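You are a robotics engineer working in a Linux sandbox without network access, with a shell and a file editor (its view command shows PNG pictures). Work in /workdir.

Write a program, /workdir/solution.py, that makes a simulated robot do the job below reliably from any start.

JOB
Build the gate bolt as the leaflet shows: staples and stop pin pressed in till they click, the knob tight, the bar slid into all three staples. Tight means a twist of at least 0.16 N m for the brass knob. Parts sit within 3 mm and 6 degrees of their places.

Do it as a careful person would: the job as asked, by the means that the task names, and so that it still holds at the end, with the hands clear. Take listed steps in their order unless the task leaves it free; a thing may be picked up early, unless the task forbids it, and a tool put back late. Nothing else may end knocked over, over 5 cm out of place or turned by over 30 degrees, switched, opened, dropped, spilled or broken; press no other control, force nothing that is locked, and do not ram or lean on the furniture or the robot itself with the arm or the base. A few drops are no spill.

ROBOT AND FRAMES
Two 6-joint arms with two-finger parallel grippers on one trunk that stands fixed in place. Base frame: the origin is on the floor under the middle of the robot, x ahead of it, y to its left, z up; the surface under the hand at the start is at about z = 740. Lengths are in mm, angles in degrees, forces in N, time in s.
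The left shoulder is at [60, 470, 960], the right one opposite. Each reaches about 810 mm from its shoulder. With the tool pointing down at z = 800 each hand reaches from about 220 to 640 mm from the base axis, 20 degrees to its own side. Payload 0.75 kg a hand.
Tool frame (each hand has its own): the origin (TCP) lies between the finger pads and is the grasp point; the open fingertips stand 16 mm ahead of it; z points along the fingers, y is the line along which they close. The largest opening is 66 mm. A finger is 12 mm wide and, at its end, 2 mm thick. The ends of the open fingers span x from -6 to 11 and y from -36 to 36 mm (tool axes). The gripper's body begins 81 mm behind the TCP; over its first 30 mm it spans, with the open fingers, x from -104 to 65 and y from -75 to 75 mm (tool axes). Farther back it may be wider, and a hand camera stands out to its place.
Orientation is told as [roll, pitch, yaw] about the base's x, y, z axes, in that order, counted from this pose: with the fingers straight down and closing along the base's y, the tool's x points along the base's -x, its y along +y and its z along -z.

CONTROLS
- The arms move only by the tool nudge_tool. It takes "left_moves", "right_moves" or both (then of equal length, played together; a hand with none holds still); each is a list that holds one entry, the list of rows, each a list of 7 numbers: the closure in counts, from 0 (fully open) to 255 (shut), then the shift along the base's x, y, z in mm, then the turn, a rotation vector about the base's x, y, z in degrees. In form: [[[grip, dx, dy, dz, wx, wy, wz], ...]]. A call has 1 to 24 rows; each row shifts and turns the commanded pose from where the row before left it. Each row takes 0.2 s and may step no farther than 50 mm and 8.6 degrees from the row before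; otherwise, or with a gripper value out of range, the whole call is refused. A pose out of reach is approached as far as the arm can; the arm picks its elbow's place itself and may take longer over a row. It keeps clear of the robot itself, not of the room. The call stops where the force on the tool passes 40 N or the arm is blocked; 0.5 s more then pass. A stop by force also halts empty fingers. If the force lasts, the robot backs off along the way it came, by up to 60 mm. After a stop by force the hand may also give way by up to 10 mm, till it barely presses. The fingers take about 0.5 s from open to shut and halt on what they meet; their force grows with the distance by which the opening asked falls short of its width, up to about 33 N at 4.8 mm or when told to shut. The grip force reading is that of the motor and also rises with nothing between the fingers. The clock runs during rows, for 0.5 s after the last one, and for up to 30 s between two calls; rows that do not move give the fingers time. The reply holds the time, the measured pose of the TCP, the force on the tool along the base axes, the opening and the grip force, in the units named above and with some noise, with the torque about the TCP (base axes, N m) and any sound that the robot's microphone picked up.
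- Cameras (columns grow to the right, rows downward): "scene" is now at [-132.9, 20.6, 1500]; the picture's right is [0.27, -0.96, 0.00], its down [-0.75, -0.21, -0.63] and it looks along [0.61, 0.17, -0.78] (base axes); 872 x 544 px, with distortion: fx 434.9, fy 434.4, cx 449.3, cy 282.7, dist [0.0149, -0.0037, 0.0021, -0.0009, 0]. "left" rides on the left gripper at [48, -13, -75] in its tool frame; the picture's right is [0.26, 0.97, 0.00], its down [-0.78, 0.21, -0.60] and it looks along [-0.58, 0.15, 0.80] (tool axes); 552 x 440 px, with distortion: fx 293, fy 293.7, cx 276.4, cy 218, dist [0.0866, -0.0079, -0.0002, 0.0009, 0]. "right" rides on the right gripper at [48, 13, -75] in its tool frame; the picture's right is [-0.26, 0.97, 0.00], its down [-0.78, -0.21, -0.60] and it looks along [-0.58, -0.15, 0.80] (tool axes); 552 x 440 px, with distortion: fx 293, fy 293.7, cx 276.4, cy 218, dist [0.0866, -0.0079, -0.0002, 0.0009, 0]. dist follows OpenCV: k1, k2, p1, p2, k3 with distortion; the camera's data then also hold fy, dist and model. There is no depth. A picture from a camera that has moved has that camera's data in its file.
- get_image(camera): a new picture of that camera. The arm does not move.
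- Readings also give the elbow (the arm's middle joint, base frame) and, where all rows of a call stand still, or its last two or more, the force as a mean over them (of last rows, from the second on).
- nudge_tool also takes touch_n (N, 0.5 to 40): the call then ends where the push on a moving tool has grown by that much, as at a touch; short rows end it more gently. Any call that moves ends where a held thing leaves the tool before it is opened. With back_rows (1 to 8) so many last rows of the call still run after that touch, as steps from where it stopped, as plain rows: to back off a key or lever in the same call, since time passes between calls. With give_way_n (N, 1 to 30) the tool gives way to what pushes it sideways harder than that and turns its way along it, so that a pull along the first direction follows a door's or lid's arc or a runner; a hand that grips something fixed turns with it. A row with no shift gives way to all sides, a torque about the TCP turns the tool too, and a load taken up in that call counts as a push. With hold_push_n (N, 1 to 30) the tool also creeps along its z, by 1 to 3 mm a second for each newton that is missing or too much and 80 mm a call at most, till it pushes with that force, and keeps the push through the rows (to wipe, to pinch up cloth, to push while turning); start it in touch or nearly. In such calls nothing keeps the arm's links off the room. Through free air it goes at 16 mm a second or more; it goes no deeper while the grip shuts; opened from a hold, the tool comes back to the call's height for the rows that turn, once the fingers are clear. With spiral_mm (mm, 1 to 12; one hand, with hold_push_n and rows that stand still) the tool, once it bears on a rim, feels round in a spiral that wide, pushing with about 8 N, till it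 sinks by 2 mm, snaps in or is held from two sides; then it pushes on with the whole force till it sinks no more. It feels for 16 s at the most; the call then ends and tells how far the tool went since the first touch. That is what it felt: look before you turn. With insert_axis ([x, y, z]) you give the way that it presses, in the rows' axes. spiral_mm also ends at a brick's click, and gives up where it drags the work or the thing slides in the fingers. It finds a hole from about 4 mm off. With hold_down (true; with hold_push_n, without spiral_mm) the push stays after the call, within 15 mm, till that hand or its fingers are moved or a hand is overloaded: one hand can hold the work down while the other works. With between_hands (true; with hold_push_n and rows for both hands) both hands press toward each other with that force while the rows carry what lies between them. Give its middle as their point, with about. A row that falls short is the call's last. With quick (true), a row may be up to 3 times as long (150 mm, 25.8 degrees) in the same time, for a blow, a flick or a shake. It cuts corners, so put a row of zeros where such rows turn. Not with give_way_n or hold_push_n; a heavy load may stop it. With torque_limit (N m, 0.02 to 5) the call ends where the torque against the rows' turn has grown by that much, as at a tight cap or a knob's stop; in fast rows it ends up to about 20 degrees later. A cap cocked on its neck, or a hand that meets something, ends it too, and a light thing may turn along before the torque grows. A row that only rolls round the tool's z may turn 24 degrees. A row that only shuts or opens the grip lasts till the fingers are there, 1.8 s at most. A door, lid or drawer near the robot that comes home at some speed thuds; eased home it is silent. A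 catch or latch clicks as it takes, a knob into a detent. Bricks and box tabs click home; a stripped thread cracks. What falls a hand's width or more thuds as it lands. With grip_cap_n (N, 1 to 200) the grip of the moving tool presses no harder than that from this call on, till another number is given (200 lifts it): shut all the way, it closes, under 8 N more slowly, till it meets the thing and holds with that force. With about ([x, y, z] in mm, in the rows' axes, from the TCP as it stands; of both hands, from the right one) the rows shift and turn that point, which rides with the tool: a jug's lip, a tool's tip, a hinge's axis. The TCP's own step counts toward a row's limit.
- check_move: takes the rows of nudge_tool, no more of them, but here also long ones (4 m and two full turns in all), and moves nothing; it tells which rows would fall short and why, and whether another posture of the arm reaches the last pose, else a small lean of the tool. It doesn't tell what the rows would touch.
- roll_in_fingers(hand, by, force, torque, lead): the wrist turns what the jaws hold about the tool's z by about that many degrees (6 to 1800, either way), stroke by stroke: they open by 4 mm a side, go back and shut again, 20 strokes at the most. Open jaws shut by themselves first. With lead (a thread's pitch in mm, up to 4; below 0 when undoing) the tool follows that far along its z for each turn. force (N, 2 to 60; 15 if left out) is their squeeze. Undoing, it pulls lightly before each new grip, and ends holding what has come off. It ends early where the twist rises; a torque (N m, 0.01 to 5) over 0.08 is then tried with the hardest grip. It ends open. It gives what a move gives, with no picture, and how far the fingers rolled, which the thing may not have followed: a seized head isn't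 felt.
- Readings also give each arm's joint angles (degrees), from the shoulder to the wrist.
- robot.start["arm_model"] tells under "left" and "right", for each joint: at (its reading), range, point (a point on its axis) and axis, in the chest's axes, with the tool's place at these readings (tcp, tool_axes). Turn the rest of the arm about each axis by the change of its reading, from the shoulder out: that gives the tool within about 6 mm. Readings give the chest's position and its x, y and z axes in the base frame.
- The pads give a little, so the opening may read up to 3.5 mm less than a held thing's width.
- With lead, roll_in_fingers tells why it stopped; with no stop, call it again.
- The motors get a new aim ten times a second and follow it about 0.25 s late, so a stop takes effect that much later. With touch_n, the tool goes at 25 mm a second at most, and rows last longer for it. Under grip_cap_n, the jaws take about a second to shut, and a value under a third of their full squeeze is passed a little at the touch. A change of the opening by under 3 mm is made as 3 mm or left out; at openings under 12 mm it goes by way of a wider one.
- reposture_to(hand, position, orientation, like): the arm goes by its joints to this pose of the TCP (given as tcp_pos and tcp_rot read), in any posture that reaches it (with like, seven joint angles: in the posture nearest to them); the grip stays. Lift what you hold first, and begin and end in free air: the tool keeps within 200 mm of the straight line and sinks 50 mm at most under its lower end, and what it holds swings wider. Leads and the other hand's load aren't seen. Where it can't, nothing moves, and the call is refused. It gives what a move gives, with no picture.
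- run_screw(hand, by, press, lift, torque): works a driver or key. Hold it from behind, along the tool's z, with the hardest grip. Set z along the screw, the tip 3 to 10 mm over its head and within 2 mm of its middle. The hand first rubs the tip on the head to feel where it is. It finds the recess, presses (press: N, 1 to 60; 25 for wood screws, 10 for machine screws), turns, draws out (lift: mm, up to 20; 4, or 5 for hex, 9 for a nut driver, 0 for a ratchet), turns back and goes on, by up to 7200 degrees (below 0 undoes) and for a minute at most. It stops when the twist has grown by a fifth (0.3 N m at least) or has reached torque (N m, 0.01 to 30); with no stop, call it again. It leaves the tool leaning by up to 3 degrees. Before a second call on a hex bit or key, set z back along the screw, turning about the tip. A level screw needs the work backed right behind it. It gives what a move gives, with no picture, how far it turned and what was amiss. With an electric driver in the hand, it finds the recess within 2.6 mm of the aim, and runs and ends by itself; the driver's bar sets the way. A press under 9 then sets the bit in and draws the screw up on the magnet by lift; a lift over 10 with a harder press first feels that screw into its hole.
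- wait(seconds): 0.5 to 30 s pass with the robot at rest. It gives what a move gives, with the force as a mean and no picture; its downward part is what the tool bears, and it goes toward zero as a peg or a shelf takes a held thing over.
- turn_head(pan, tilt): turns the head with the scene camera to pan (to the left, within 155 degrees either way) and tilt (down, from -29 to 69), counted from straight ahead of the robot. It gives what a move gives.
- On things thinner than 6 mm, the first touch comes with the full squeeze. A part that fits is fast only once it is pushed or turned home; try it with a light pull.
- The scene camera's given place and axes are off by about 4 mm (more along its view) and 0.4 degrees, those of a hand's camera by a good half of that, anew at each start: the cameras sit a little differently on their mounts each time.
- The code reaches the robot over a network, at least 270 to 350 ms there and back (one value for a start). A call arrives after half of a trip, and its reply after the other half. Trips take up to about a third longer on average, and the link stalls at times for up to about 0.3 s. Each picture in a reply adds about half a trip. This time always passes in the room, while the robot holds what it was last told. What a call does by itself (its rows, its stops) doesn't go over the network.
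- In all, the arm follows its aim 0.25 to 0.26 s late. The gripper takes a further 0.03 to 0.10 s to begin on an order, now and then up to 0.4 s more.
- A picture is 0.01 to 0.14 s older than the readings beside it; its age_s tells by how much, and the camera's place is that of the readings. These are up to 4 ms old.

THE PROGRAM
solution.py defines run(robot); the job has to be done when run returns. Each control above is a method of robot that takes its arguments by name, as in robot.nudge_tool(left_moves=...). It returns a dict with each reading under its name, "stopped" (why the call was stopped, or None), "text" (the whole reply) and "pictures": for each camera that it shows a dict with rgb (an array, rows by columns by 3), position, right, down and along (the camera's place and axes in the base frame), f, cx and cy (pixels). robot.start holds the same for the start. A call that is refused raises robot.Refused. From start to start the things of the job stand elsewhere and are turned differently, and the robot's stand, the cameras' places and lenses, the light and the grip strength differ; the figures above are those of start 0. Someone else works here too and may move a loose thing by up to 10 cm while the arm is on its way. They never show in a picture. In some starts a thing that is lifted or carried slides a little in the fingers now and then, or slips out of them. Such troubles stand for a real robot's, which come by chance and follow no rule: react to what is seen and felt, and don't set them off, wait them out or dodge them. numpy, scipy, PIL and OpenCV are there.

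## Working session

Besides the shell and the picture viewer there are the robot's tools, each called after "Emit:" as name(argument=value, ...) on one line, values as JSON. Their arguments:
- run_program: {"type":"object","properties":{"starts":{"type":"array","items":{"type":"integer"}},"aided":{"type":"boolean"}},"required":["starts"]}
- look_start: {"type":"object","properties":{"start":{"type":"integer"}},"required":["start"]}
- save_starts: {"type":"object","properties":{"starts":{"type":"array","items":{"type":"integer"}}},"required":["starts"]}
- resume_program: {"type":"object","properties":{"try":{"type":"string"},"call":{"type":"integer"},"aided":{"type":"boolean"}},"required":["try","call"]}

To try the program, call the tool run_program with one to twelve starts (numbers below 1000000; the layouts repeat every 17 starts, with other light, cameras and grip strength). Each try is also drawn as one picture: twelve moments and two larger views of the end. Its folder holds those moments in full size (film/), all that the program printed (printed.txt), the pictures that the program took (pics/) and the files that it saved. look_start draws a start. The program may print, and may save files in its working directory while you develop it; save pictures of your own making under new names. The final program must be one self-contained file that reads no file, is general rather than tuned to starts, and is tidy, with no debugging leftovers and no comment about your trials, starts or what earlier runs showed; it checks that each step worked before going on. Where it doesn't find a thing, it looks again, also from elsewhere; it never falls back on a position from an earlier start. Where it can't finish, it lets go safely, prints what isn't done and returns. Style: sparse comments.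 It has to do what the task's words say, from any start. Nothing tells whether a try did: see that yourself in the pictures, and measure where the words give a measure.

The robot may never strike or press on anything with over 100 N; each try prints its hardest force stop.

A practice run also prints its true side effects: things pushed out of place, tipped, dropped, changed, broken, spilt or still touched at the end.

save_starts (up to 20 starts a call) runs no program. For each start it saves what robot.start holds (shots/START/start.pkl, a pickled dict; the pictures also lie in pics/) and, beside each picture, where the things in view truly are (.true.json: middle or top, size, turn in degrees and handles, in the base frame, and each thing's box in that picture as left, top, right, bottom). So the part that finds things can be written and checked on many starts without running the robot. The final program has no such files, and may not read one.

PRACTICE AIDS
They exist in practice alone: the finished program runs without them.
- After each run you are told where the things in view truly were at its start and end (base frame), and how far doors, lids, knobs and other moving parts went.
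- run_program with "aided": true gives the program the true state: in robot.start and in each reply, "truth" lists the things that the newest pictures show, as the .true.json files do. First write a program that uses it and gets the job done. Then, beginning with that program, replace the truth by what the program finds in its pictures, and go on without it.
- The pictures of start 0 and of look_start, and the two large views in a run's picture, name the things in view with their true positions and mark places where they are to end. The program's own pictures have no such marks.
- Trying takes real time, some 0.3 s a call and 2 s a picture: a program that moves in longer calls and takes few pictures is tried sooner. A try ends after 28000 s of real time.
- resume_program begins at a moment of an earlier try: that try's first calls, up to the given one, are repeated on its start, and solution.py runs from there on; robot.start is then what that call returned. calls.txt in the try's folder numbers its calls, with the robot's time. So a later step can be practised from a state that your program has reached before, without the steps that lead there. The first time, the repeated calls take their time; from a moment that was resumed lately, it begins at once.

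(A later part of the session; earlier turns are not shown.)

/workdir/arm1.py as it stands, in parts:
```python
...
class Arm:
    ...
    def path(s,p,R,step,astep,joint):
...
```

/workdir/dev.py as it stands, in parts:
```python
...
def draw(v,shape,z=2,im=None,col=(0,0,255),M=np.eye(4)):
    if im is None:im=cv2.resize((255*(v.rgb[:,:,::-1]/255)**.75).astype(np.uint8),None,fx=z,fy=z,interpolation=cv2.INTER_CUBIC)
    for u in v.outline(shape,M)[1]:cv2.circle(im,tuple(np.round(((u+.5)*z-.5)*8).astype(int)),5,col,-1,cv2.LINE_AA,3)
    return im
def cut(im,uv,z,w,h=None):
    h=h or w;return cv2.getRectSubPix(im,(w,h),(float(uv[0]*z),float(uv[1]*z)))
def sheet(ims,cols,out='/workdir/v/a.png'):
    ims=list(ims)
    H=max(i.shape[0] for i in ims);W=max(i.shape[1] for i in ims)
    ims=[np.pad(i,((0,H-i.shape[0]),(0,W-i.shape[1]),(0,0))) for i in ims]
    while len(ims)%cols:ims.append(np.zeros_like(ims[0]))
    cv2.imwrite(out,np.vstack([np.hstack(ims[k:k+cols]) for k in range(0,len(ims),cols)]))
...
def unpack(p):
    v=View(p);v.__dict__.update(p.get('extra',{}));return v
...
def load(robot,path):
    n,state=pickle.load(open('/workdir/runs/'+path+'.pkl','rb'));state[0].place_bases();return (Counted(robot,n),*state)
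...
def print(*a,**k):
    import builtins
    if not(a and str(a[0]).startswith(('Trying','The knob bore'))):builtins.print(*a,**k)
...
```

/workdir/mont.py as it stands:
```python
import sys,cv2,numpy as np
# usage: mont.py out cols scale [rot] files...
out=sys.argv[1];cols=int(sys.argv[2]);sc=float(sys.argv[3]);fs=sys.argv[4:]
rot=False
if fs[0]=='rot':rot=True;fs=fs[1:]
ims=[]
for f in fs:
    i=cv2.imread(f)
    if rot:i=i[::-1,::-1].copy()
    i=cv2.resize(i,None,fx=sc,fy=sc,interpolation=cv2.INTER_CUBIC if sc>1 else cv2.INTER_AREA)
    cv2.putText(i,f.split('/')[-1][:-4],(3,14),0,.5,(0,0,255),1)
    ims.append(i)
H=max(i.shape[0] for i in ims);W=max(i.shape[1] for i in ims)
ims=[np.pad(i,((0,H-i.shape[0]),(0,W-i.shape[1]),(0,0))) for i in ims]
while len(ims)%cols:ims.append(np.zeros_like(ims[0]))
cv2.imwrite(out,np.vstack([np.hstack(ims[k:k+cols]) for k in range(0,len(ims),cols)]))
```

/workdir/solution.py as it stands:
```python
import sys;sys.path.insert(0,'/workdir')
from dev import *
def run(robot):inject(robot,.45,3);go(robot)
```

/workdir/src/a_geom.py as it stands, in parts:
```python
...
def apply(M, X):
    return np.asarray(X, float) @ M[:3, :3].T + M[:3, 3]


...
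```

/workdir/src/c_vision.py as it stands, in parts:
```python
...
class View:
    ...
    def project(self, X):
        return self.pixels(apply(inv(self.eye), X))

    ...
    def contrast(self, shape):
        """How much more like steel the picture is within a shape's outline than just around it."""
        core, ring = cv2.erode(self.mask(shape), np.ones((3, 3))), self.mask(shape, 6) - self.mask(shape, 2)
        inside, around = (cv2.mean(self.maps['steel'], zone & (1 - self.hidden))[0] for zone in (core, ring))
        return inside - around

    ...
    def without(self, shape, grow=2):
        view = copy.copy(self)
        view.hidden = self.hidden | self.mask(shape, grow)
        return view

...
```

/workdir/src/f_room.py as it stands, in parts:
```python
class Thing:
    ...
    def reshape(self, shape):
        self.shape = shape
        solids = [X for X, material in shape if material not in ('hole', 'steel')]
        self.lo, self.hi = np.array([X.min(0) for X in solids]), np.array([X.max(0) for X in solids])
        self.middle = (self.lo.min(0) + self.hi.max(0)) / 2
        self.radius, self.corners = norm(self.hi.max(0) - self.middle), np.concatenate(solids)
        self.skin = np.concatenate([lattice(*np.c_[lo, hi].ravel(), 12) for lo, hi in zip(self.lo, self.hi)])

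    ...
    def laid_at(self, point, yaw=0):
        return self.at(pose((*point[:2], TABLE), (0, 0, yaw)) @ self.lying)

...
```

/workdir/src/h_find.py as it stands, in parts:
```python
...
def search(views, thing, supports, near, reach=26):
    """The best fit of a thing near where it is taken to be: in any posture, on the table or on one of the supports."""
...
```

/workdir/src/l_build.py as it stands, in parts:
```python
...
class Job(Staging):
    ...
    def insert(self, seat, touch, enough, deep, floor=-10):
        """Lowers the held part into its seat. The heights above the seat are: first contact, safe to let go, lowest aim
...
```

```bash
cd /workdir && ls runs | tail -14; ls runs/055_start107 | head -5; ls runs/055_start107 | wc -l; W=170 ./L 055_start107 'open_to|travel|send|settle|fit\[' | sed -n '/injected/,$p' | head -70
```

```text
054_start96
054_start97
054_start98
054_start99
055_start103
055_start104
055_start105
055_start106
055_start107
055_start109
055_start110
055_start111
055_start112
055_start113
calls.txt
ck_bring_the_board_within_reach.pkl
ck_choose_an_arm.pkl
ck_end.pkl
ck_find_the_board.pkl
204
355-361 insert => !! injected drop 
TROUBLE 361 press_staple_2_in injected drop
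361 > recover
  361 > let_go left
  361-362 let_go 
  362 > let_go right
  362-363 let_go 
  363-365 review 
  365 > seek staple[487 135 747]
    368-376 examine staple[487 135 747] cpu6.3
    390-394 examine staple[258 -16 747] cpu2.2
    394-398 examine staple[258 8 747] cpu2.6
  365-453 seek => !! the staple is nowhere to be seen cpu21.4
361-453 recover => !! the staple is nowhere to be seen cpu22.2
453 > recover
  453 > let_go left
  453-454 let_go 
  454 > let_go right
  454-455 let_go 
  455-457 review 
  457 > seek staple[487 135 747]
    459-467 examine staple[487 135 747] cpu5.4
    481-485 examine staple[258 -12 747] cpu2.2
    485-489 examine staple[258 10 747] cpu2.2
  457-543 seek => !! the staple is nowhere to be seen cpu19.4
453-543 recover => !! the staple is nowhere to be seen cpu20.0
543 > recover
  543 > let_go left
  543-544 let_go 
  544 > let_go right
  544-545 let_go 
  545-547 review 
  547 > seek staple[487 135 747]
    549-558 examine staple[487 135 747] cpu5.5
    572-577 examine staple[258 -16 747] cpu2.3
  547-630 seek => !! the staple is nowhere to be seen cpu17.2
543-630 recover => !! the staple is nowhere to be seen cpu17.8
630 > recover
  630 > let_go left
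  630-631 let_go 
  631 > let_go right
  631-632 let_go 
  632-634 review 
  634 > seek staple[487 135 747]
    637-645 examine staple[487 135 747] cpu6.1
    647-651 examine staple[379 115 747] cpu5.3
    651-655 examine staple[405 107 747] cpu4.1
    667-671 examine staple[258 -18 747] cpu2.5
  634-724 seek => !! the staple is nowhere to be seen cpu28.2
630-724 recover => !! the staple is nowhere to be seen cpu28.9
724 > recover
  724 > let_go left
  724-725 let_go 
  725 > let_go right
  725-726 let_go 
  726-728 review 
  728 > seek staple[487 135 747]
    730-738 examine staple[487 135 747] cpu5.5
  728-806 seek => !! the staple is nowhere to be seen cpu15.6
724-806 recover => !! the staple is nowhere to be seen cpu16.4
806 > recover
  806 > let_go left
  806-807 let_go 
  807 > let_go right
  807-808 let_go 
  808-810 review 
  810 > seek staple[487 135 747]
    812-820 examine staple[487 135 747] cpu5.9
  810-889 seek => !! the staple is nowhere to be seen cpu15.9
806-889 recover => !! the staple is nowhere to be seen cpu16.5
```

```bash
cd /workdir && for s in 106 107 111 112; do ls runs/055_start$s/ | grep examine | grep jpg | tr '\n' ' '; echo; done | cut -c1-900
```

```text
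f0054_examine0.jpg f0054_examine1.jpg f0060_examine0.jpg f0060_examine1.jpg f0070_examine0.jpg f0070_examine1.jpg f0078_examine0.jpg f0078_examine1.jpg f0083_examine0.jpg f0138_examine0.jpg f0138_examine1.jpg f0165_examine0.jpg f0165_examine1.jpg f0170_examine0.jpg f0170_examine1.jpg f0208_examine0.jpg f0208_examine1.jpg f0212_examine0.jpg f0212_examine1.jpg f0252_examine0.jpg f0252_examine1.jpg f0256_examine0.jpg f0256_examine1.jpg f0313_examine0.jpg f0313_examine1.jpg f0345_examine0.jpg f0345_examine1.jpg f0378_examine0.jpg f0378_examine1.jpg f0385_examine0.jpg f0385_examine1.jpg f0464_examine0.jpg f0464_examine1.jpg f0475_examine0.jpg f0475_examine1.jpg f0483_examine0.jpg f0483_examine1.jpg f0492_examine0.jpg f0492_examine1.jpg f0498_examine0.jpg f0498_examine1.jpg f0502_examine0.jpg f0502_examine1.jpg f0586_examine0.jpg f0586_examine1.jpg f0599_examine0.jpg f0599_examine1.jpg f0607_e
f0058_examine0.jpg f0058_examine1.jpg f0068_examine0.jpg f0068_examine1.jpg f0077_examine0.jpg f0077_examine1.jpg f0081_examine0.jpg f0081_examine1.jpg f0085_examine0.jpg f0085_examine1.jpg f0150_examine0.jpg f0150_examine1.jpg f0185_examine0.jpg f0185_examine1.jpg f0189_examine0.jpg f0189_examine1.jpg f0223_examine0.jpg f0223_examine1.jpg f0231_examine0.jpg f0231_examine1.jpg f0258_examine0.jpg f0258_examine1.jpg f0308_examine0.jpg f0308_examine1.jpg f0339_examine0.jpg f0339_examine1.jpg f0376_examine0.jpg f0376_examine1.jpg f0394_examine0.jpg f0394_examine1.jpg f0398_examine0.jpg f0398_examine1.jpg f0467_examine0.jpg f0467_examine1.jpg f0485_examine0.jpg f0485_examine1.jpg f0489_examine0.jpg f0489_examine1.jpg f0558_examine0.jpg f0558_examine1.jpg f0577_examine0.jpg f0577_examine1.jpg f0645_examine0.jpg f0645_examine1.jpg f0651_examine0.jpg f0651_examine1.jpg f0655_examine0.jpg f0655_e
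f0056_examine0.jpg f0056_examine1.jpg f0066_examine0.jpg f0066_examine1.jpg f0075_examine0.jpg f0075_examine1.jpg f0081_examine0.jpg f0081_examine1.jpg f0087_examine0.jpg f0087_examine1.jpg f0137_examine0.jpg f0137_examine1.jpg f0164_examine0.jpg f0164_examine1.jpg f0168_examine0.jpg f0168_examine1.jpg f0205_examine0.jpg f0205_examine1.jpg f0209_examine0.jpg f0209_examine1.jpg f0239_examine0.jpg f0239_examine1.jpg f0245_examine0.jpg f0245_examine1.jpg f0274_examine0.jpg f0274_examine1.jpg f0305_examine0.jpg f0305_examine1.jpg f0313_examine0.jpg f0313_examine1.jpg f0345_examine0.jpg f0345_examine1.jpg f0401_examine0.jpg f0401_examine1.jpg f0433_examine0.jpg f0433_examine1.jpg f0462_examine0.jpg f0462_examine1.jpg f0534_examine0.jpg f0534_examine1.jpg f0608_examine0.jpg f0608_examine1.jpg f0684_examine0.jpg f0684_examine1.jpg f0690_examine0.jpg f0690_examine1.jpg f0765_examine0.jpg f0765_e
f0052_examine0.jpg f0052_examine1.jpg f0057_examine0.jpg f0057_examine1.jpg f0065_examine0.jpg f0065_examine1.jpg f0069_examine0.jpg f0069_examine1.jpg f0075_examine0.jpg f0075_examine1.jpg f0081_examine0.jpg f0081_examine1.jpg f0089_examine0.jpg f0089_examine1.jpg f0128_examine0.jpg f0128_examine1.jpg f0155_examine0.jpg f0155_examine1.jpg f0159_examine0.jpg f0159_examine1.jpg f0163_examine0.jpg f0163_examine1.jpg f0167_examine0.jpg f0167_examine1.jpg f0195_examine0.jpg f0195_examine1.jpg f0203_examine0.jpg f0203_examine1.jpg f0237_examine0.jpg f0237_examine1.jpg f0243_examine0.jpg f0243_examine1.jpg f0295_examine0.jpg f0295_examine1.jpg f0332_examine0.jpg f0332_examine1.jpg f0381_examine0.jpg f0381_examine1.jpg f0416_examine0.jpg f0416_examine1.jpg f0455_examine0.jpg f0455_examine1.jpg f0471_examine0.jpg f0471_examine1.jpg f0478_examine0.jpg f0478_examine1.jpg f0484_examine0.jpg f0484_e
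```

```bash
cd /workdir && cat src/e_arm.py; sed -n 150,260p dev.py
```

```text
REACH, WIDEST, EMPTY = 585.0, 65.9, 1.2
SLACK = np.array([0.26, 0.76, 0.34, 0.1, 0.06, 0.24])
LIMITS = np.array([(-170, -90, 15, -175, 5, -175), (170, 85, 172, 175, 122, 175)])
STIFFNESS = np.array([80, 220, 260, 55, 75, 30]) * RAD


class Trouble(Exception):
    pass


def heard(reply):
    return [line for line in reply['text'].splitlines() if line.startswith('heard')]


class Arm:
    """One arm. Poses given to it and taken from it are true poses, corrected by its calibration."""

    def __init__(self, robot, hand, cal, sounds):
        self.robot, self.hand, self.cal, self.sounds, self.grip = robot, hand, cal, sounds, 0
        self.part = self.hold = self.taken = None
        self.field = View(robot.start['pictures'][hand]).seen_from(MOUNT[hand]).without(fingers(66), 4)
        self.read(robot.start)
        self.aim, self.bias = self.q.copy(), np.zeros(6)

    def read(self, reply):
        self.reply = reply
        tilt = Rotation.from_euler('xyz', reply[self.hand + '_tcp_rot'], degrees=True).as_matrix()
        q = np.delete(np.array(reply[self.hand + '_joint angles'], float), 2)
        self.q = joints_at(self.hand, pose(reply[self.hand + '_tcp_pos'], tilt) @ DOWN, q)
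        self.opening = reply[self.hand + '_opening']
        self.sounds += heard(reply)

    @property
    def tool(self):
        return self.pose_at(self.q)

    @property
    def tip(self):
        return apply(self.tool, TIP)

    def pose_at(self, q):
        return self.cal.base[self.hand] @ forward(self.hand, q + self.cal.of(self.hand)[:6])[0]

    def solve(self, M):
        q = inverse(self.hand, self.cal.unbase[self.hand] @ M)
        return None if q is None else q - self.cal.of(self.hand)[:6]

    def joints(self, M):
        q = self.solve(M)
        if q is None:
            raise Trouble('a pose is out of reach')
        return q

    def ease(self, *poses):
        """How far the postures stay from the joints' limits and from a straight elbow or wrist, in degrees."""
        least = 90
        for M in poses:
            q = self.solve(M)
            if q is None:
                return -90
            waist, lift, elbow, roll, pitch, spin = q.tolist()
            least = min(least, 120 - abs(waist), 2 * (66 - lift), lift + 60, elbow - 36, 165 - elbow,
                        160 - abs(roll), 1.5 * (pitch - 16), 121 - pitch, 168 - abs(spin))
        return least

    def sees(self, M, X):
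        """The share of some points that the camera has in view past the open fingers."""
        return 1 - covered(self.field.hidden, self.field.project(apply(inv(M), X))).mean()

    def look(self):
        reply = self.robot.get_image(camera=self.hand)
        self.sounds += heard(reply)
        view = View(reply['pictures'][self.hand])
        view.camera, view.state = self.hand, joints_at(self.hand, view.told @ inv(MOUNT[self.hand]), self.q)
        view.eye = self.cal.eye(self.hand, view.state)[0]
        view.tool = view.eye @ inv(self.cal.mount(self.hand))
        view.hidden = view.mask(placed(fingers(self.opening), view.tool), 3)
        return view

    def send(self, aims, still=0, **options):
        """Commands a series of joint angles. Returns why the move was stopped, if it was."""
        steps, last = [], self.aim
        for aim in aims:
            poses = [forward(self.hand, q)[0] for q in [last] + self.sweep(aim, last, 45, 8)]
            steps += [np.r_[b[:3, 3] - a[:3, 3], rotvec(b[:3, :3] @ a[:3, :3].T)] for a, b in zip(poses, poses[1:])]
            last = aim
        rows = [[float(self.grip)] + [round(float(x), 3) for x in step] for step in steps + [np.zeros(6)] * still]
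        self.aim = last
        for k in range(0, len(rows), 24):
            self.read(self.robot.nudge_tool(**{self.hand + '_moves': [rows[k:k + 24]]}, **options))
            if self.reply['stopped'] or 'out of reach' in self.reply['text']:
                self.aim, self.bias = self.q.copy(), np.zeros(6)
                return self.reply['stopped'] or 'it fell short'

    def follow(self, path):
        """Each joint is led by its friction slack while it moves. What it then still misses goes into its bias,
        though only in part where it may be noise."""
        points = forward(self.hand, path[-1])[1]
        slack = SLACK * [1, 0.2 + 0.8 * norm((points[3] - points[0])[:2]) / 480, 1, 1, 1, 1]
        lead, last, aims = np.zeros(6), self.q, []
        for q in path:
            step = q - last
            lead = lead + np.clip(abs(step) / 0.05, 0, 1) ** 2 * (np.sign(step) * slack - lead)
            aims.append(q + self.bias + lead)
            last = q
        stopped = self.send(aims + [aims[-1]] * 2 + [path[-1] + self.bias])
        if stopped:
            raise Trouble(f'the {self.hand} arm was stopped: {stopped}')
        miss = path[-1] - self.q
        self.bias = self.bias + miss * (1 - 0.6 * np.exp(-np.mean(miss ** 2) / 0.3 ** 2))

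    def line(self, M, step=25, swing=5):
        A = self.tool
        far, turned = gap(A, M)
        n = int(np.ceil(max(far / step, turned / swing, 1)))
        path = [self.joints(between(A, M, t)) for t in np.arange(1, n + 1) / n]
        return list(np.unwrap([self.q] + path, axis=0, period=360)[1:])

    def sweep(self, q1, q0=None, step=35, swing=6.5):
        q0 = self.q if q0 is None else q0
        parts = 8 if abs(q1 - q0).max() > 10 else 1
        poses = [forward(self.hand, q0 + (q1 - q0) * t)[0] for t in np.linspace(0, 1, parts + 1)]
        rate = max(max(far / step, turned / swing) for far, turned in map(gap, poses, poses[1:]))
        n = int(np.ceil(max(parts * rate, 1)))
        return [q0 + (q1 - q0) * t for t in np.arange(1, n + 1) / n]

    def raised(self, q, height):
        """The joints for the same pose higher up, drawn in as far as the reach demands."""
        M = shift(z=height) @ self.pose_at(q)
        wrist = apply(M, -HAND * EZ) - shoulder(self.hand)
        M[:3, 3] -= wrist * max(0, 1 - REACH / norm(wrist))
        return np.clip(q + wrap(self.joints(M) - q), *LIMITS) if height else q

    def levelled(self, q0, q1):
        """A sweep in which the height of the fingertips changes evenly."""
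        path = [q0] + self.sweep(q1, q0)
        heights = np.array([apply(self.pose_at(q), TIP)[2] for q in path])
        errors = np.linspace(heights[0], heights[-1], len(path)) - heights
        return [self.raised(q, error) for q, error in zip(path[1:-1], errors[1:-1])] + [q1]

    def route(self, goal, things):
        """Joint angles that lead to the goal, over the things where need be. A part is carried low, lest it fall far."""
        load = apply(self.hold, self.part.skin) if self.part else finger_points(WIDEST * (1 - self.grip / 255))
        ends = np.r_[finger_points(self.opening), load]

        def room(path):
            poses = [self.pose_at(q) for q in path]
            return min(clearance(spread(poses, BODY), things), clearance(spread(poses, ends), things) + 12 * bool(self.part))

        lifts = {height: self.sweep(self.raised(self.q, height)) for height in (0, 20, 45, 80, 140, 200)}
        drops = {height: self.sweep(self.raised(goal, height), goal)[::-1] + [goal] for height in lifts}
        need, best = min(30, room([self.q]) - 1, room([goal]) - 1), None
        for rise, fall in sorted(itertools.product(lifts, drops), key=lambda pair: max(pair) + sum(pair)):
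            lift, drop = lifts[rise] if rise else [], drops[fall][1:] if fall else []
            middle = self.levelled(lifts[rise][-1], drops[fall][0])
            margin = min(room(middle) - max(need, min(35, 10 + 2.5 * len(middle))), room(lift + middle[-1:] + drop) - need)
            if best is None or margin > best[0]:
                best = margin, lift + middle + drop
            if margin >= 0:
                break
        return best[1]

    def travel(self, M, things):
        self.follow(self.route(self.joints(M), things))

    def miss(self, M, point=TIP):
        return np.r_[apply(M, point) - apply(self.tool, point), rotvec(M[:3, :3] @ self.tool[:3, :3].T)]

    def trim(self, M, point, tolerance):
        """The joint angles that bring a point of the tool to its place, moving the stickier joints least."""
        A, points, axes = forward(self.hand, self.q + self.cal.of(self.hand)[:6])
        J = np.c_[np.cross(axes, apply(A, point) - points) * RAD, axes].T / tolerance[:, None]
        miss, best = self.miss(M, point) / tolerance, None
        for big in itertools.product((0, 1), repeat=3):
            free = np.r_[big, 1, 1, 1]
            step = solve((J * free).T @ (J * free) + 0.1 * np.eye(6), (J * free).T @ miss)
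            cost = norm(miss - J @ step) ** 2 + 0.35 * sum(big)
            if best is None or cost < best[0]:
                best = cost, self.q + step
        return best[1]

    def settle(self, M, within, height, point=TIP):
        """Corrects the pose until it is near enough, asking for less with each try."""
        tolerance = np.array([within, within, height, 1.5 * within + 0.3, 1.5 * within + 0.3, within + 0.1])
        for leniency in (1, 1, 1, 1, 1.2, 1.4, 1.6, 1.9, 2.3, 3):
            miss = self.miss(M, point)
            if max(norm(miss[:2]) / within, *abs(miss / tolerance)) < leniency:
                return
            far = norm(miss[:3]) > 4 or norm(miss[3:]) > 3
            self.follow(self.line(M, 8, 3) if far else [self.trim(M, point, tolerance)])
        raise Trouble(f'the {self.hand} hand does not get to its place')

    def creep(self, M, point=TIP, step=2.5, way=-EZ):
        """Goes along a way to a pose in small, corrected steps until it meets something. Returns how far it stays short."""
        free, stalls = self.bias, 0
        short = self.miss(M, point)[:3] @ way
        while short > 0.4 and stalls < 3:
            self.follow([self.trim(pose(-way * max(short - step, -0.5)) @ M, point, np.array([0.6, 0.6, 0.7, 1.2, 1.2, 0.7]))])
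            short, before = self.miss(M, point)[:3] @ way, short
            stalls = stalls + 1 if before - short < 0.5 else 0
            if before - short > 0.6 * step:
                free = self.bias
        self.relax(free)
        return short

    def glide(self, A, B, step=12):
        """Follows the line from one pose to another in corrected steps."""
        n = int(np.ceil(max(gap(A, B)[0] / step, 1)))
        for t in np.arange(1, n + 1) / n:
            self.follow(self.line(between(A, B, t), 4))

    def shove(self, M, way, length):
        """Pushes along a line from a pose, in ever smaller steps. Returns how far it got."""
        gone = lambda: -self.miss(M)[:3] @ way
        for _ in range(int(length / 6) + 9):
            if length - gone() < 0.6:
                break
            self.follow(self.line(pose(way * (gone() + min(0.6 * (length - gone()) + 0.3, 9))) @ M, 3))
        return gone()

    def relax(self, bias):
        self.bias = bias
        self.send([self.q + bias], still=1)

    def rise(self, height, back=0):
        self.follow(self.line(self.pose_at(self.raised(self.joints(self.tool @ shift(z=-back)), height)), 12))

    def lean(self, force, point=TIP):
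        """The joint offsets that make a point of the tool push with a force."""
        M, points, axes = forward(self.hand, self.q)
        return np.cross(axes, apply(M, point) - points) @ force / 1000 / STIFFNESS

    def open_to(self, width):
        grip, self.grip = self.grip, float(np.clip(255 * (1 - width / WIDEST), 0, 255))
        if grip != self.grip or abs(self.opening - width) > 3:
            self.send([], still=3)
    log('TRUTH',[(t['name'],t['centre'],t['yaw'],t['tilt'],t['foot_top_z']) for t in job.robot.truth if any(n in t['name'] for n in names)])
def one(job,name):return min((t for t in job.things if t.name==name),key=lambda t:-t.centre[1])
_send=Arm.send
def _s(a,aims,*ar,**k):
    r=_send(a,aims,*ar,**k)
    if TR['job_step']=='screw_the_knob_in' and a.grip==255 and not a.part and a.opening>20:log('         tw',a.robot.n,'q6 %.1f aim %.1f'%(a.q[5],a.aim[5]),a.reply[a.hand+'_moment'],a.reply[a.hand+'_wrist_force'],a.opening)
    if TR.get('verbose') or abs(a.aim-a.q).max()>7:log('       send',a.robot.n,len(aims),'aim',a.aim.round(1),'q',a.q.round(1),'raw',a.reply[a.hand+'_joint angles'],[l for l in a.reply['text'].split('\n') if not l.startswith(('left_','right_','chest','head','t:'))])
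    return r
Arm.send=_s
def resync(a):
    q=a.q.copy();r=a.reply;h=a.hand
    a.read(a.robot.reposture_to(hand=h,position=r[h+'_tcp_pos'],orientation=r[h+'_tcp_rot'],like=r[h+'_joint angles']));a.aim=q;a.bias=a.aim-a.q;log('resync',a.bias)
def retry(job,f,n=3):
    for k in range(n):
        try:return f()
        except Trouble as e:
            log('TROUBLE',e)
            if k==n-1:raise
            for a in(job.left,job.right):
                if a.part:
                    if a.opening>3:raise
                    job.things.append(a.part);a.part=None
                if a.tip[2]<830:a.open_to(40);a.rise(40)

class Enough(Exception):pass
_attempt=Job.attempt
def _att(job,step,*a):
    name=TR['job_step']=job.todo[0][0].replace(' ','_');log('\n#####',name,job.robot.n,'t',job.builder.reply['t'],'real',round(time.time()-TR.setdefault('t0',time.time())),'cpu',round(time.process_time()));keep(job,name)
    def st(*a):
        try:return step(*a)
        except Trouble as e:
            log('TROUBLE',job.robot.n,name,e);TR['troubles']=TR.get('troubles',0)+1
            if TR['troubles']>TR.get('patience',14) or job.robot.n>2000:raise Enough(str(e))
            raise
    return _attempt(job,st,*a)
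Job.attempt=_att
def print(*a,**k):
    import builtins
    if not(a and str(a[0]).startswith(('Trying','The knob bore'))):builtins.print(*a,**k)
def final(job):
    r=job.robot.get_image(camera='scene')
    if r.get('truth'):
        b=[t for t in r['truth'] if 'board' in t['name']][0];B=pose((*b['centre'][:2],768),(0,0,b['yaw']))
        log('FINAL',[(NAME.get(t['name']),apply(inv(B),t['centre']).round(1).tolist(),t['tilt']) for t in r['truth'] if NAME.get(t['name']) not in(None,)+WOOD])
def go(robot,path=None,until=None):
    job=restore(robot,path) if path else Job(Counted(robot))
    if path:
        job.todo=[('screw the knob in',) if t[0]=='tighten the knob' else t for t in job.todo if t[0]!='set the knob']
        steps=list(job.steps());job.todo=[([s for s in steps if s[0]==t[0]]+[t])[0] for t in job.todo]
    if until:job.todo=job.todo[:[s[0] for s in job.todo].index(until)+1]
    try:job.build();print('BUILT');log('BUILT')
    except (Trouble,Enough) as e:print('GAVE UP',job.todo[0][0],e);log('GAVE UP',e)
    except Exception:log(traceback.format_exc());print('CRASH',traceback.format_exc()[-300:])
    keep(job,'end');job.withdraw();final(job);return job
Job.g=lambda s:None
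_follow=Arm.follow;_travel=Arm.travel
def _tv(a,M,things):
    J=TR.get('inject')
    if J and a.part and TR['job_step'] not in J['done'] and J['rng'].random()<J['p'] and J['n']<J['most']:
        path=a.route(a.joints(M),things);B=[t for t in things if t.name=='board'][0]
        if B.distance(apply(M,TIP)[None],200)<90 and norm((apply(M,TIP)-B.centre)[:2])<200 and TR['job_step']!='bring_the_board_within_reach':
            k=max(1,int(round(len(path)*J['rng'].uniform(.6,1.05))));a.follow(path[:k]);J['done'].add(TR['job_step']);J['n']+=1
            where=apply(inv(B.pose)@a.tool@a.hold,a.part.middle)
            a.open_to(a.opening+14);a.follow(a.line(shift(z=25)@a.tool));a.open_to(0)
            r=a.robot.get_image(camera='scene');T=[(apply(inv(B.pose),t['centre']).round().tolist(),t['tilt']) for t in r.get('truth',[]) if NAME.get(t['name'])==a.part.name]
            log('INJECT',a.robot.n,a.part.name,'at',where.round(),'truth',T);raise Trouble('injected drop')
    return _travel(a,M,things)
Arm.travel=_tv
def inject(robot,p,most):
    TR['inject']=dict(p=p,most=most,n=0,done=set(),rng=np.random.default_rng(int(os.getcwd().split('start')[-1])));TR['patience']=22
```

```bash
cd /workdir && python3 mont.py v/a.png 4 0.6 runs/055_start106/f0378_examine[01].jpg runs/055_start107/f0376_examine[01].jpg runs/055_start111/f0462_examine[01].jpg runs/055_start112/f0455_examine[01].jpg
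```

```text
(no output)
```

View /workdir/v/a.png

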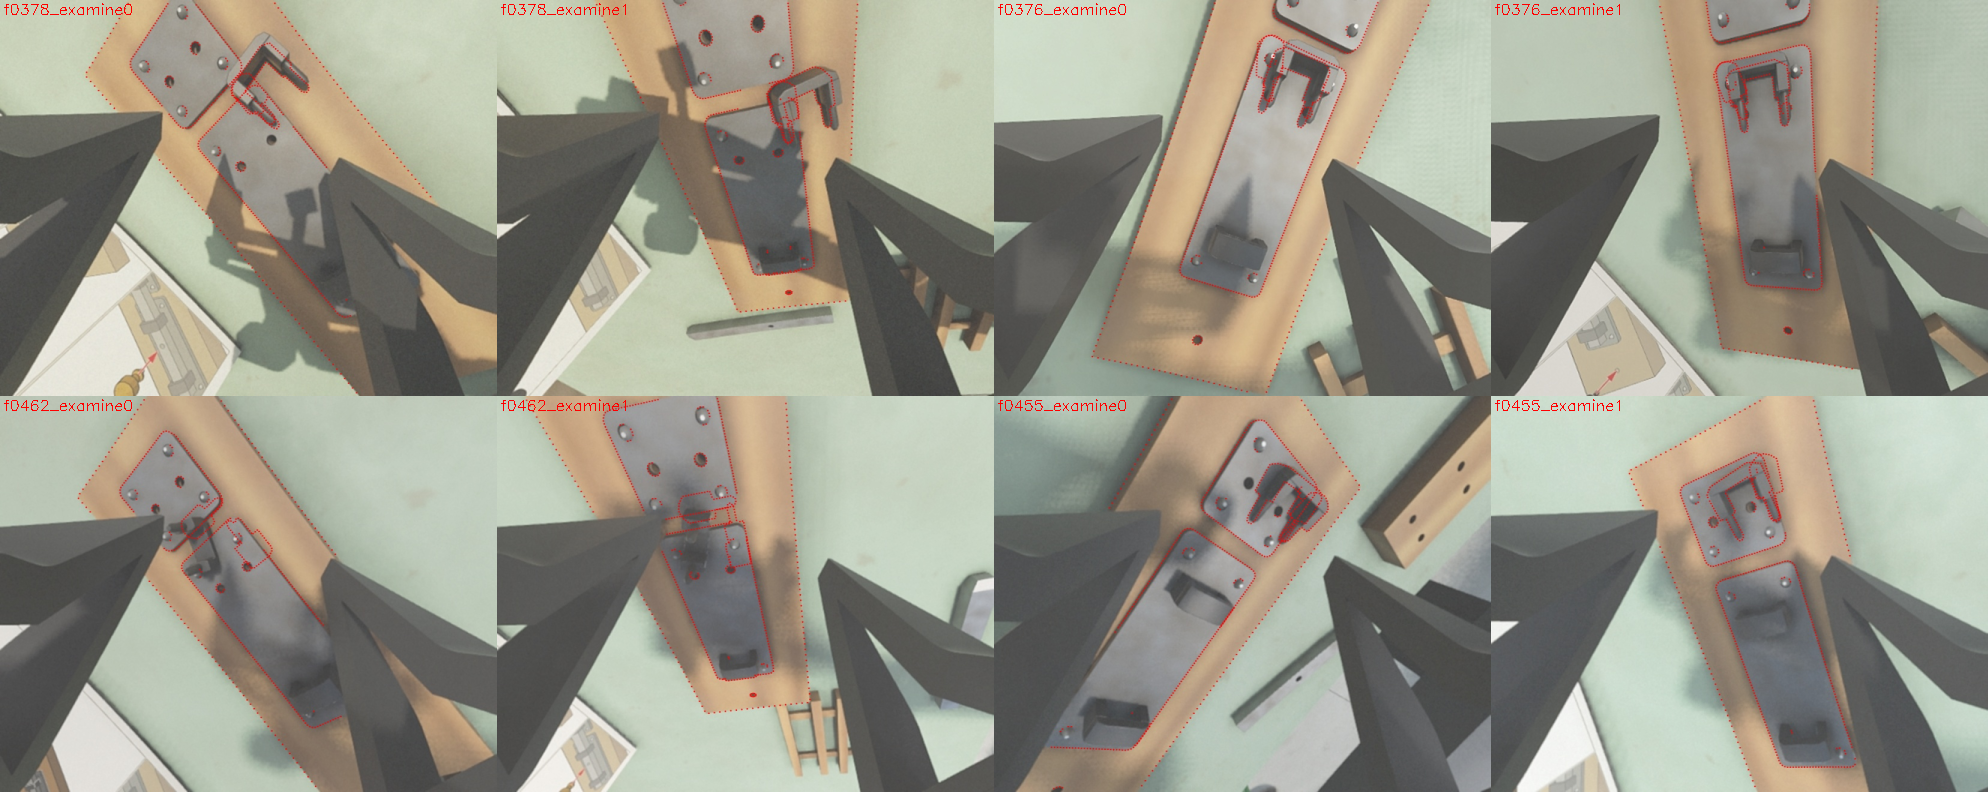

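```bash
cd /workdir; ls data | head -50; ls /tmp/*.py; cat smoke.py S L chk.py
```

```text
scene_17.pkl
scene_18.pkl
scene_19.pkl
scene_20.pkl
scene_21.pkl
scene_22.pkl
scene_23.pkl
scene_24.pkl
scene_25.pkl
scene_26.pkl
scene_27.pkl
scene_28.pkl
scene_29.pkl
scene_30.pkl
scene_31.pkl
scene_32.pkl
scene_33.pkl
/tmp/a.py
/tmp/b.py
/tmp/cases.py
/tmp/det.py
/tmp/ds.py
/tmp/e1.py
/tmp/e2.py
/tmp/e3.py
/tmp/e4.py
/tmp/e5.py
/tmp/ed.py
/tmp/ev.py
/tmp/ev2.py
/tmp/ev3.py
/tmp/g1.py
/tmp/h.py
/tmp/h2.py
/tmp/k.py
/tmp/lf.py
/tmp/lint.py
/tmp/m1.py
/tmp/m2.py
/tmp/m3.py
/tmp/maps.py
/tmp/n.py
/tmp/p.py
/tmp/rt.py
/tmp/sim.py
/tmp/sl.py
/tmp/t.py
/tmp/t2.py
/tmp/z.py
import os,pickle,runpy,sys,shutil
os.makedirs('/tmp/smoke',exist_ok=True);os.chdir('/tmp/smoke')
if os.path.exists('log.txt'):os.remove('log.txt')
class Done(BaseException):pass
class R:
    start=pickle.load(open('/workdir/shots/3/start.pkl','rb'));n=0
    class Refused(Exception):pass
    def __getattr__(s,k):
        def f(**a):
            R.n+=1
            if R.n>6:raise Done
            return dict(R.start,stopped=None)
        return f
try:runpy.run_path('/workdir/solution.py')['run'](R())
except Done:print('smoke ok',R.n)
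#!/bin/bash
# S run: summary of all starts of a run
for d in /workdir/runs/$1_start*; do echo "== $(basename $d) $(grep -E '^BUILT|^GAVE|Traceback' $d/log.txt | head -1) $(grep '^#####' $d/log.txt | tail -1 | cut -d' ' -f3-)"
grep -E 'TROUBLE|pop|crack|force|drag |turn_over |make_room ' $d/log.txt | grep -v '=>' | sed 's/the \(left\|right\) arm was stopped: stopped in row [0-9]* ([a-z ]*): //; s/; the commanded.*//; s/^ *//' | cut -c1-120
grep FINAL $d/log.txt | python3 -c "
import sys
for l in sys.stdin:
    F=eval(l[6:]);W={'back plate':[(-10,0,2)],'keeper plate':[(102,0,2)],'bar':[(20,0,11)],'staple':[(x,0,6) for x in(-55,35,102)],'knob':[(2,0,29)],'pin':[(-125,0,3)]}
    e=[(min(sum((a-b)**2 for a,b in zip(p,w))**.5 for w in W[n]),n,p,t) for n,p,t in F]
    print('   n',len(F),'worst',[(round(x[0],1),)+x[1:] for x in sorted(e)[::-1][:8] if x[0]>2.2 or x==max(e) or x[3]%180>3 or abs(x[2][2]-W[x[1]][0][2])>.5])"
done
#!/bin/bash
# L run [grep -v pattern]
cat /workdir/runs/$1*/log.txt | grep -Ev "park .* None|${2:-zzzz}" | sed 's/(board[^)]*) //; s/=> None//; s/  */ /2g' | cut -c1-${W:-170}
# usage: lines "start bx by byaw | back x y | keeper | bar | s s s | knob | pin"
import sys,numpy as np
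for l in sys.stdin:
    n=[float(x) for x in l.split()]
    if not n:continue
    z=(np.array(n[4::2])+1j*np.array(n[5::2])-complex(n[1],n[2]))*np.exp(-1j*np.radians(n[3]))
    z=np.r_[z[:3],np.sort_complex(z[3:6]),z[6:]];e=abs(z-np.array([-10,102,20,-55,35,102,2,-125]))
    print(int(n[0]),e.round(1),'worst',e.max().round(1))
```

```bash
cd /workdir && for s in 103 104 105 109 110 113; do echo == $s; grep INJECT runs/055_start$s/log.txt | grep -E 'staple|pin|knob|bar' | cut -c1-200; done; W=150 ./L 055_start106 'open_to|travel|send|settle' | sed -n '/TROUBLE 366/,$p' | sed -n '7,22p'
```

```text
== 103
INJECT 316 staple at [-145.   22.   51.] truth [([-680.0, -266.0, -22.0], 90), ([-382.0, -176.0, -22.0], 90), ([-119.0, 28.0, 17.0], 180)]
INJECT 970 pin at [-165.   19.   54.] truth [([-209.0, -10.0, -20.0], 90)]
== 104
INJECT 463 staple at [-40. -16.  53.] truth [([450.0, 219.0, -21.0], 90), ([29.0, -83.0, -15.0], 117), ([582.0, -74.0, -22.0], 90)]
INJECT 617 staple at [ 52. -22.  53.] truth [([451.0, 218.0, -21.0], 90), ([-58.0, 3.0, 6.0], 0), ([105.0, -96.0, -15.0], 90)]
== 105
INJECT 733 knob at [ 59. -46.  67.] truth [([182.0, -78.0, -14.0], 90)]
== 109
INJECT 268 staple at [-58.  -5.  54.] truth [([531.0, 179.0, -21.0], 90), ([30.0, -106.0, -21.0], 90), ([385.0, 207.0, -21.0], 90)]
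INJECT 391 staple at [218.  47.  18.] truth [([531.0, 179.0, -22.0], 90), ([-56.0, -2.0, 6.0], 0), ([218.0, 49.0, -22.0], 90)]
INJECT 981 pin at [-126.    7.  103.] truth [([-214.0, 2.0, -20.0], 90)]
== 110
INJECT 316 staple at [169.  90.   4.] truth [([-55.0, -0.0, 6.0], 0), ([205.0, 354.0, -19.0], 90), ([172.0, 87.0, -20.0], 90)]
INJECT 409 staple at [166. 102.  22.] truth [([-55.0, -0.0, 6.0], 0), ([167.0, 96.0, -21.0], 90), ([35.0, 0.0, 6.0], 0)]
INJECT 501 bar at [-138.  -15.   59.] truth [([-162.0, -14.0, 3.0], 15)]
== 113
INJECT 396 staple at [42. 51. 58.] truth [([293.0, 217.0, -21.0], 90), ([26.0, 110.0, -21.0], 90)]
INJECT 745 knob at [140. 196.  43.] truth [([-187.0, 227.0, -13.0], 90)]
  368-371 review 
      fit[37]x13 s=0.77 n=201 d= [ 1.2 -1.8 -0.1 -0. -0. -0.1]
      fit[9]x13 s=0.99 n=116 d= [-0. -0.2 0. -0. -0. 0.6]
      fit[6]x13 s=0.98 n=100 d= [-0.8 -2. -0.3 -0. 0. 0.5]
  371 > seek staple[462 109 747]
    374-378 examine staple[462 109 747] cpu5.9
        fit[37]x77 s=0.88 n=867 d= [ 0.2 -0.3 0.1 0.1 0.1 0.3]
        fit[5]x77 s=0.54 n=238 d= [-0.2 2.1 -5.8 -6.2 -7.3 -4. ]
        fit[2]x77 s=0.42 n=110 d= [ 1. -1.3 -3.3 6.8 1.8 -0.8]
    380-385 examine staple[444 97 747] cpu5.7
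        fit[37]x77 s=0.85 n=645 d= [-0. -0.1 -0.3 -0.2 -0. -0. ]
        fit[5]x77 s=0.70 n=229 d= [-0.4 -0.1 0.9 2.3 -5.3 -0.7]
        fit[2]x77 s=0.46 n=109 d= [ 0.8 2.8 -1.4 1.3 1.9 -17.9]
  371-453 seek => !! the staple is nowhere to be seen cpu22.7
366-453 recover => !! the staple is nowhere to be seen cpu23.3
453 > recover
```

```bash
cd /workdir && cp -r src src_c11 && cat > /tmp/w1.py <<'E'
import sys;sys.path.insert(0,'/workdir')
from dev import *
ims=[]
for s,fs in((106,(378,385,464,475)),(111,(462,)),):
  for n in fs:
    E=pickle.load(open(f'runs/055_start{s}/v{n:04d}_examine.pkl','rb'))
    B=KINDS['board'].at(E[0][3]);B.reshape(E[0][1]);vs0=[unpack(p) for p in E[1][0]];c=apply(E[1][2],KINDS['staple'].middle)
    for hide in(0,1):
        vs=[v.without([p for p in B.solid if p[1]=='metal']) for v in vs0] if hide else vs0
        o=[]
        for nm in SMALL:
            k=KINDS[nm];f=search(vs,k.laid_at(c),[B],[B]);t=k.at(f.pose);o.append((nm,round(f.score,2),f.count,round(np.mean([v.contrast(t.solid) for v in vs]),2),apply(inv(B.pose),t.centre).round()))
            if nm=='staple':ims.append(cut(draw(vs[0],t.shape,2,M=t.pose),vs[0].project(t.centre),2,300))
        print(s,n,hide,o)
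sheet(ims,6)
E
python3 /tmp/w1.py
```

```text
106 378 0 [('staple', 0.55, 252, np.float64(0.33), array([ 59., -32.,   9.])), ('pin', 0.42, 118, np.float64(0.46), array([ 62., -42.,  11.]))]
106 378 1 [('staple', 0.72, 148, np.float64(0.54), array([ 59., -32.,   8.])), ('pin', 0.42, 118, np.float64(0.46), array([ 62., -42.,  11.]))]
106 385 0 [('staple', 0.49, 232, np.float64(0.36), array([ 59., -32.,   8.])), ('pin', 0.54, 105, np.float64(0.2), array([ 59., -42.,   9.]))]
106 385 1 [('staple', 0.82, 136, np.float64(0.62), array([ 59., -32.,  10.])), ('pin', 0.47, 105, np.float64(0.42), array([ 61., -43.,   7.]))]
106 464 0 [('staple', 0.43, 227, np.float64(0.24), array([ 59., -29.,   6.])), ('pin', 0.56, 103, np.float64(0.46), array([ 63., -43.,   7.]))]
106 464 1 [('staple', 0.75, 132, np.float64(0.59), array([ 60., -32.,   9.])), ('pin', 0.56, 103, np.float64(0.46), array([ 63., -43.,   7.]))]
106 475 0 [('staple', 0.44, 232, np.float64(0.32), array([ 59., -31.,   8.])), ('pin', 0.58, 106, np.float64(0.45), array([ 62., -42.,  10.]))]
106 475 1 [('staple', 0.57, 131, np.float64(0.55), array([ 59., -31.,   8.])), ('pin', 0.59, 100, np.float64(0.49), array([ 62., -42.,  10.]))]
111 462 0 [('staple', 0.32, 206, np.float64(0.24), array([ 46., -12.,   5.])), ('pin', 0.32, 93, np.float64(0.23), array([57.,  8.,  7.]))]
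111 462 1 [('staple', 0.94, 16, np.float64(0.72), array([72., -0., 17.])), ('pin', 1.0, 13, np.float64(0.75), array([68.,  2.,  2.]))]
```

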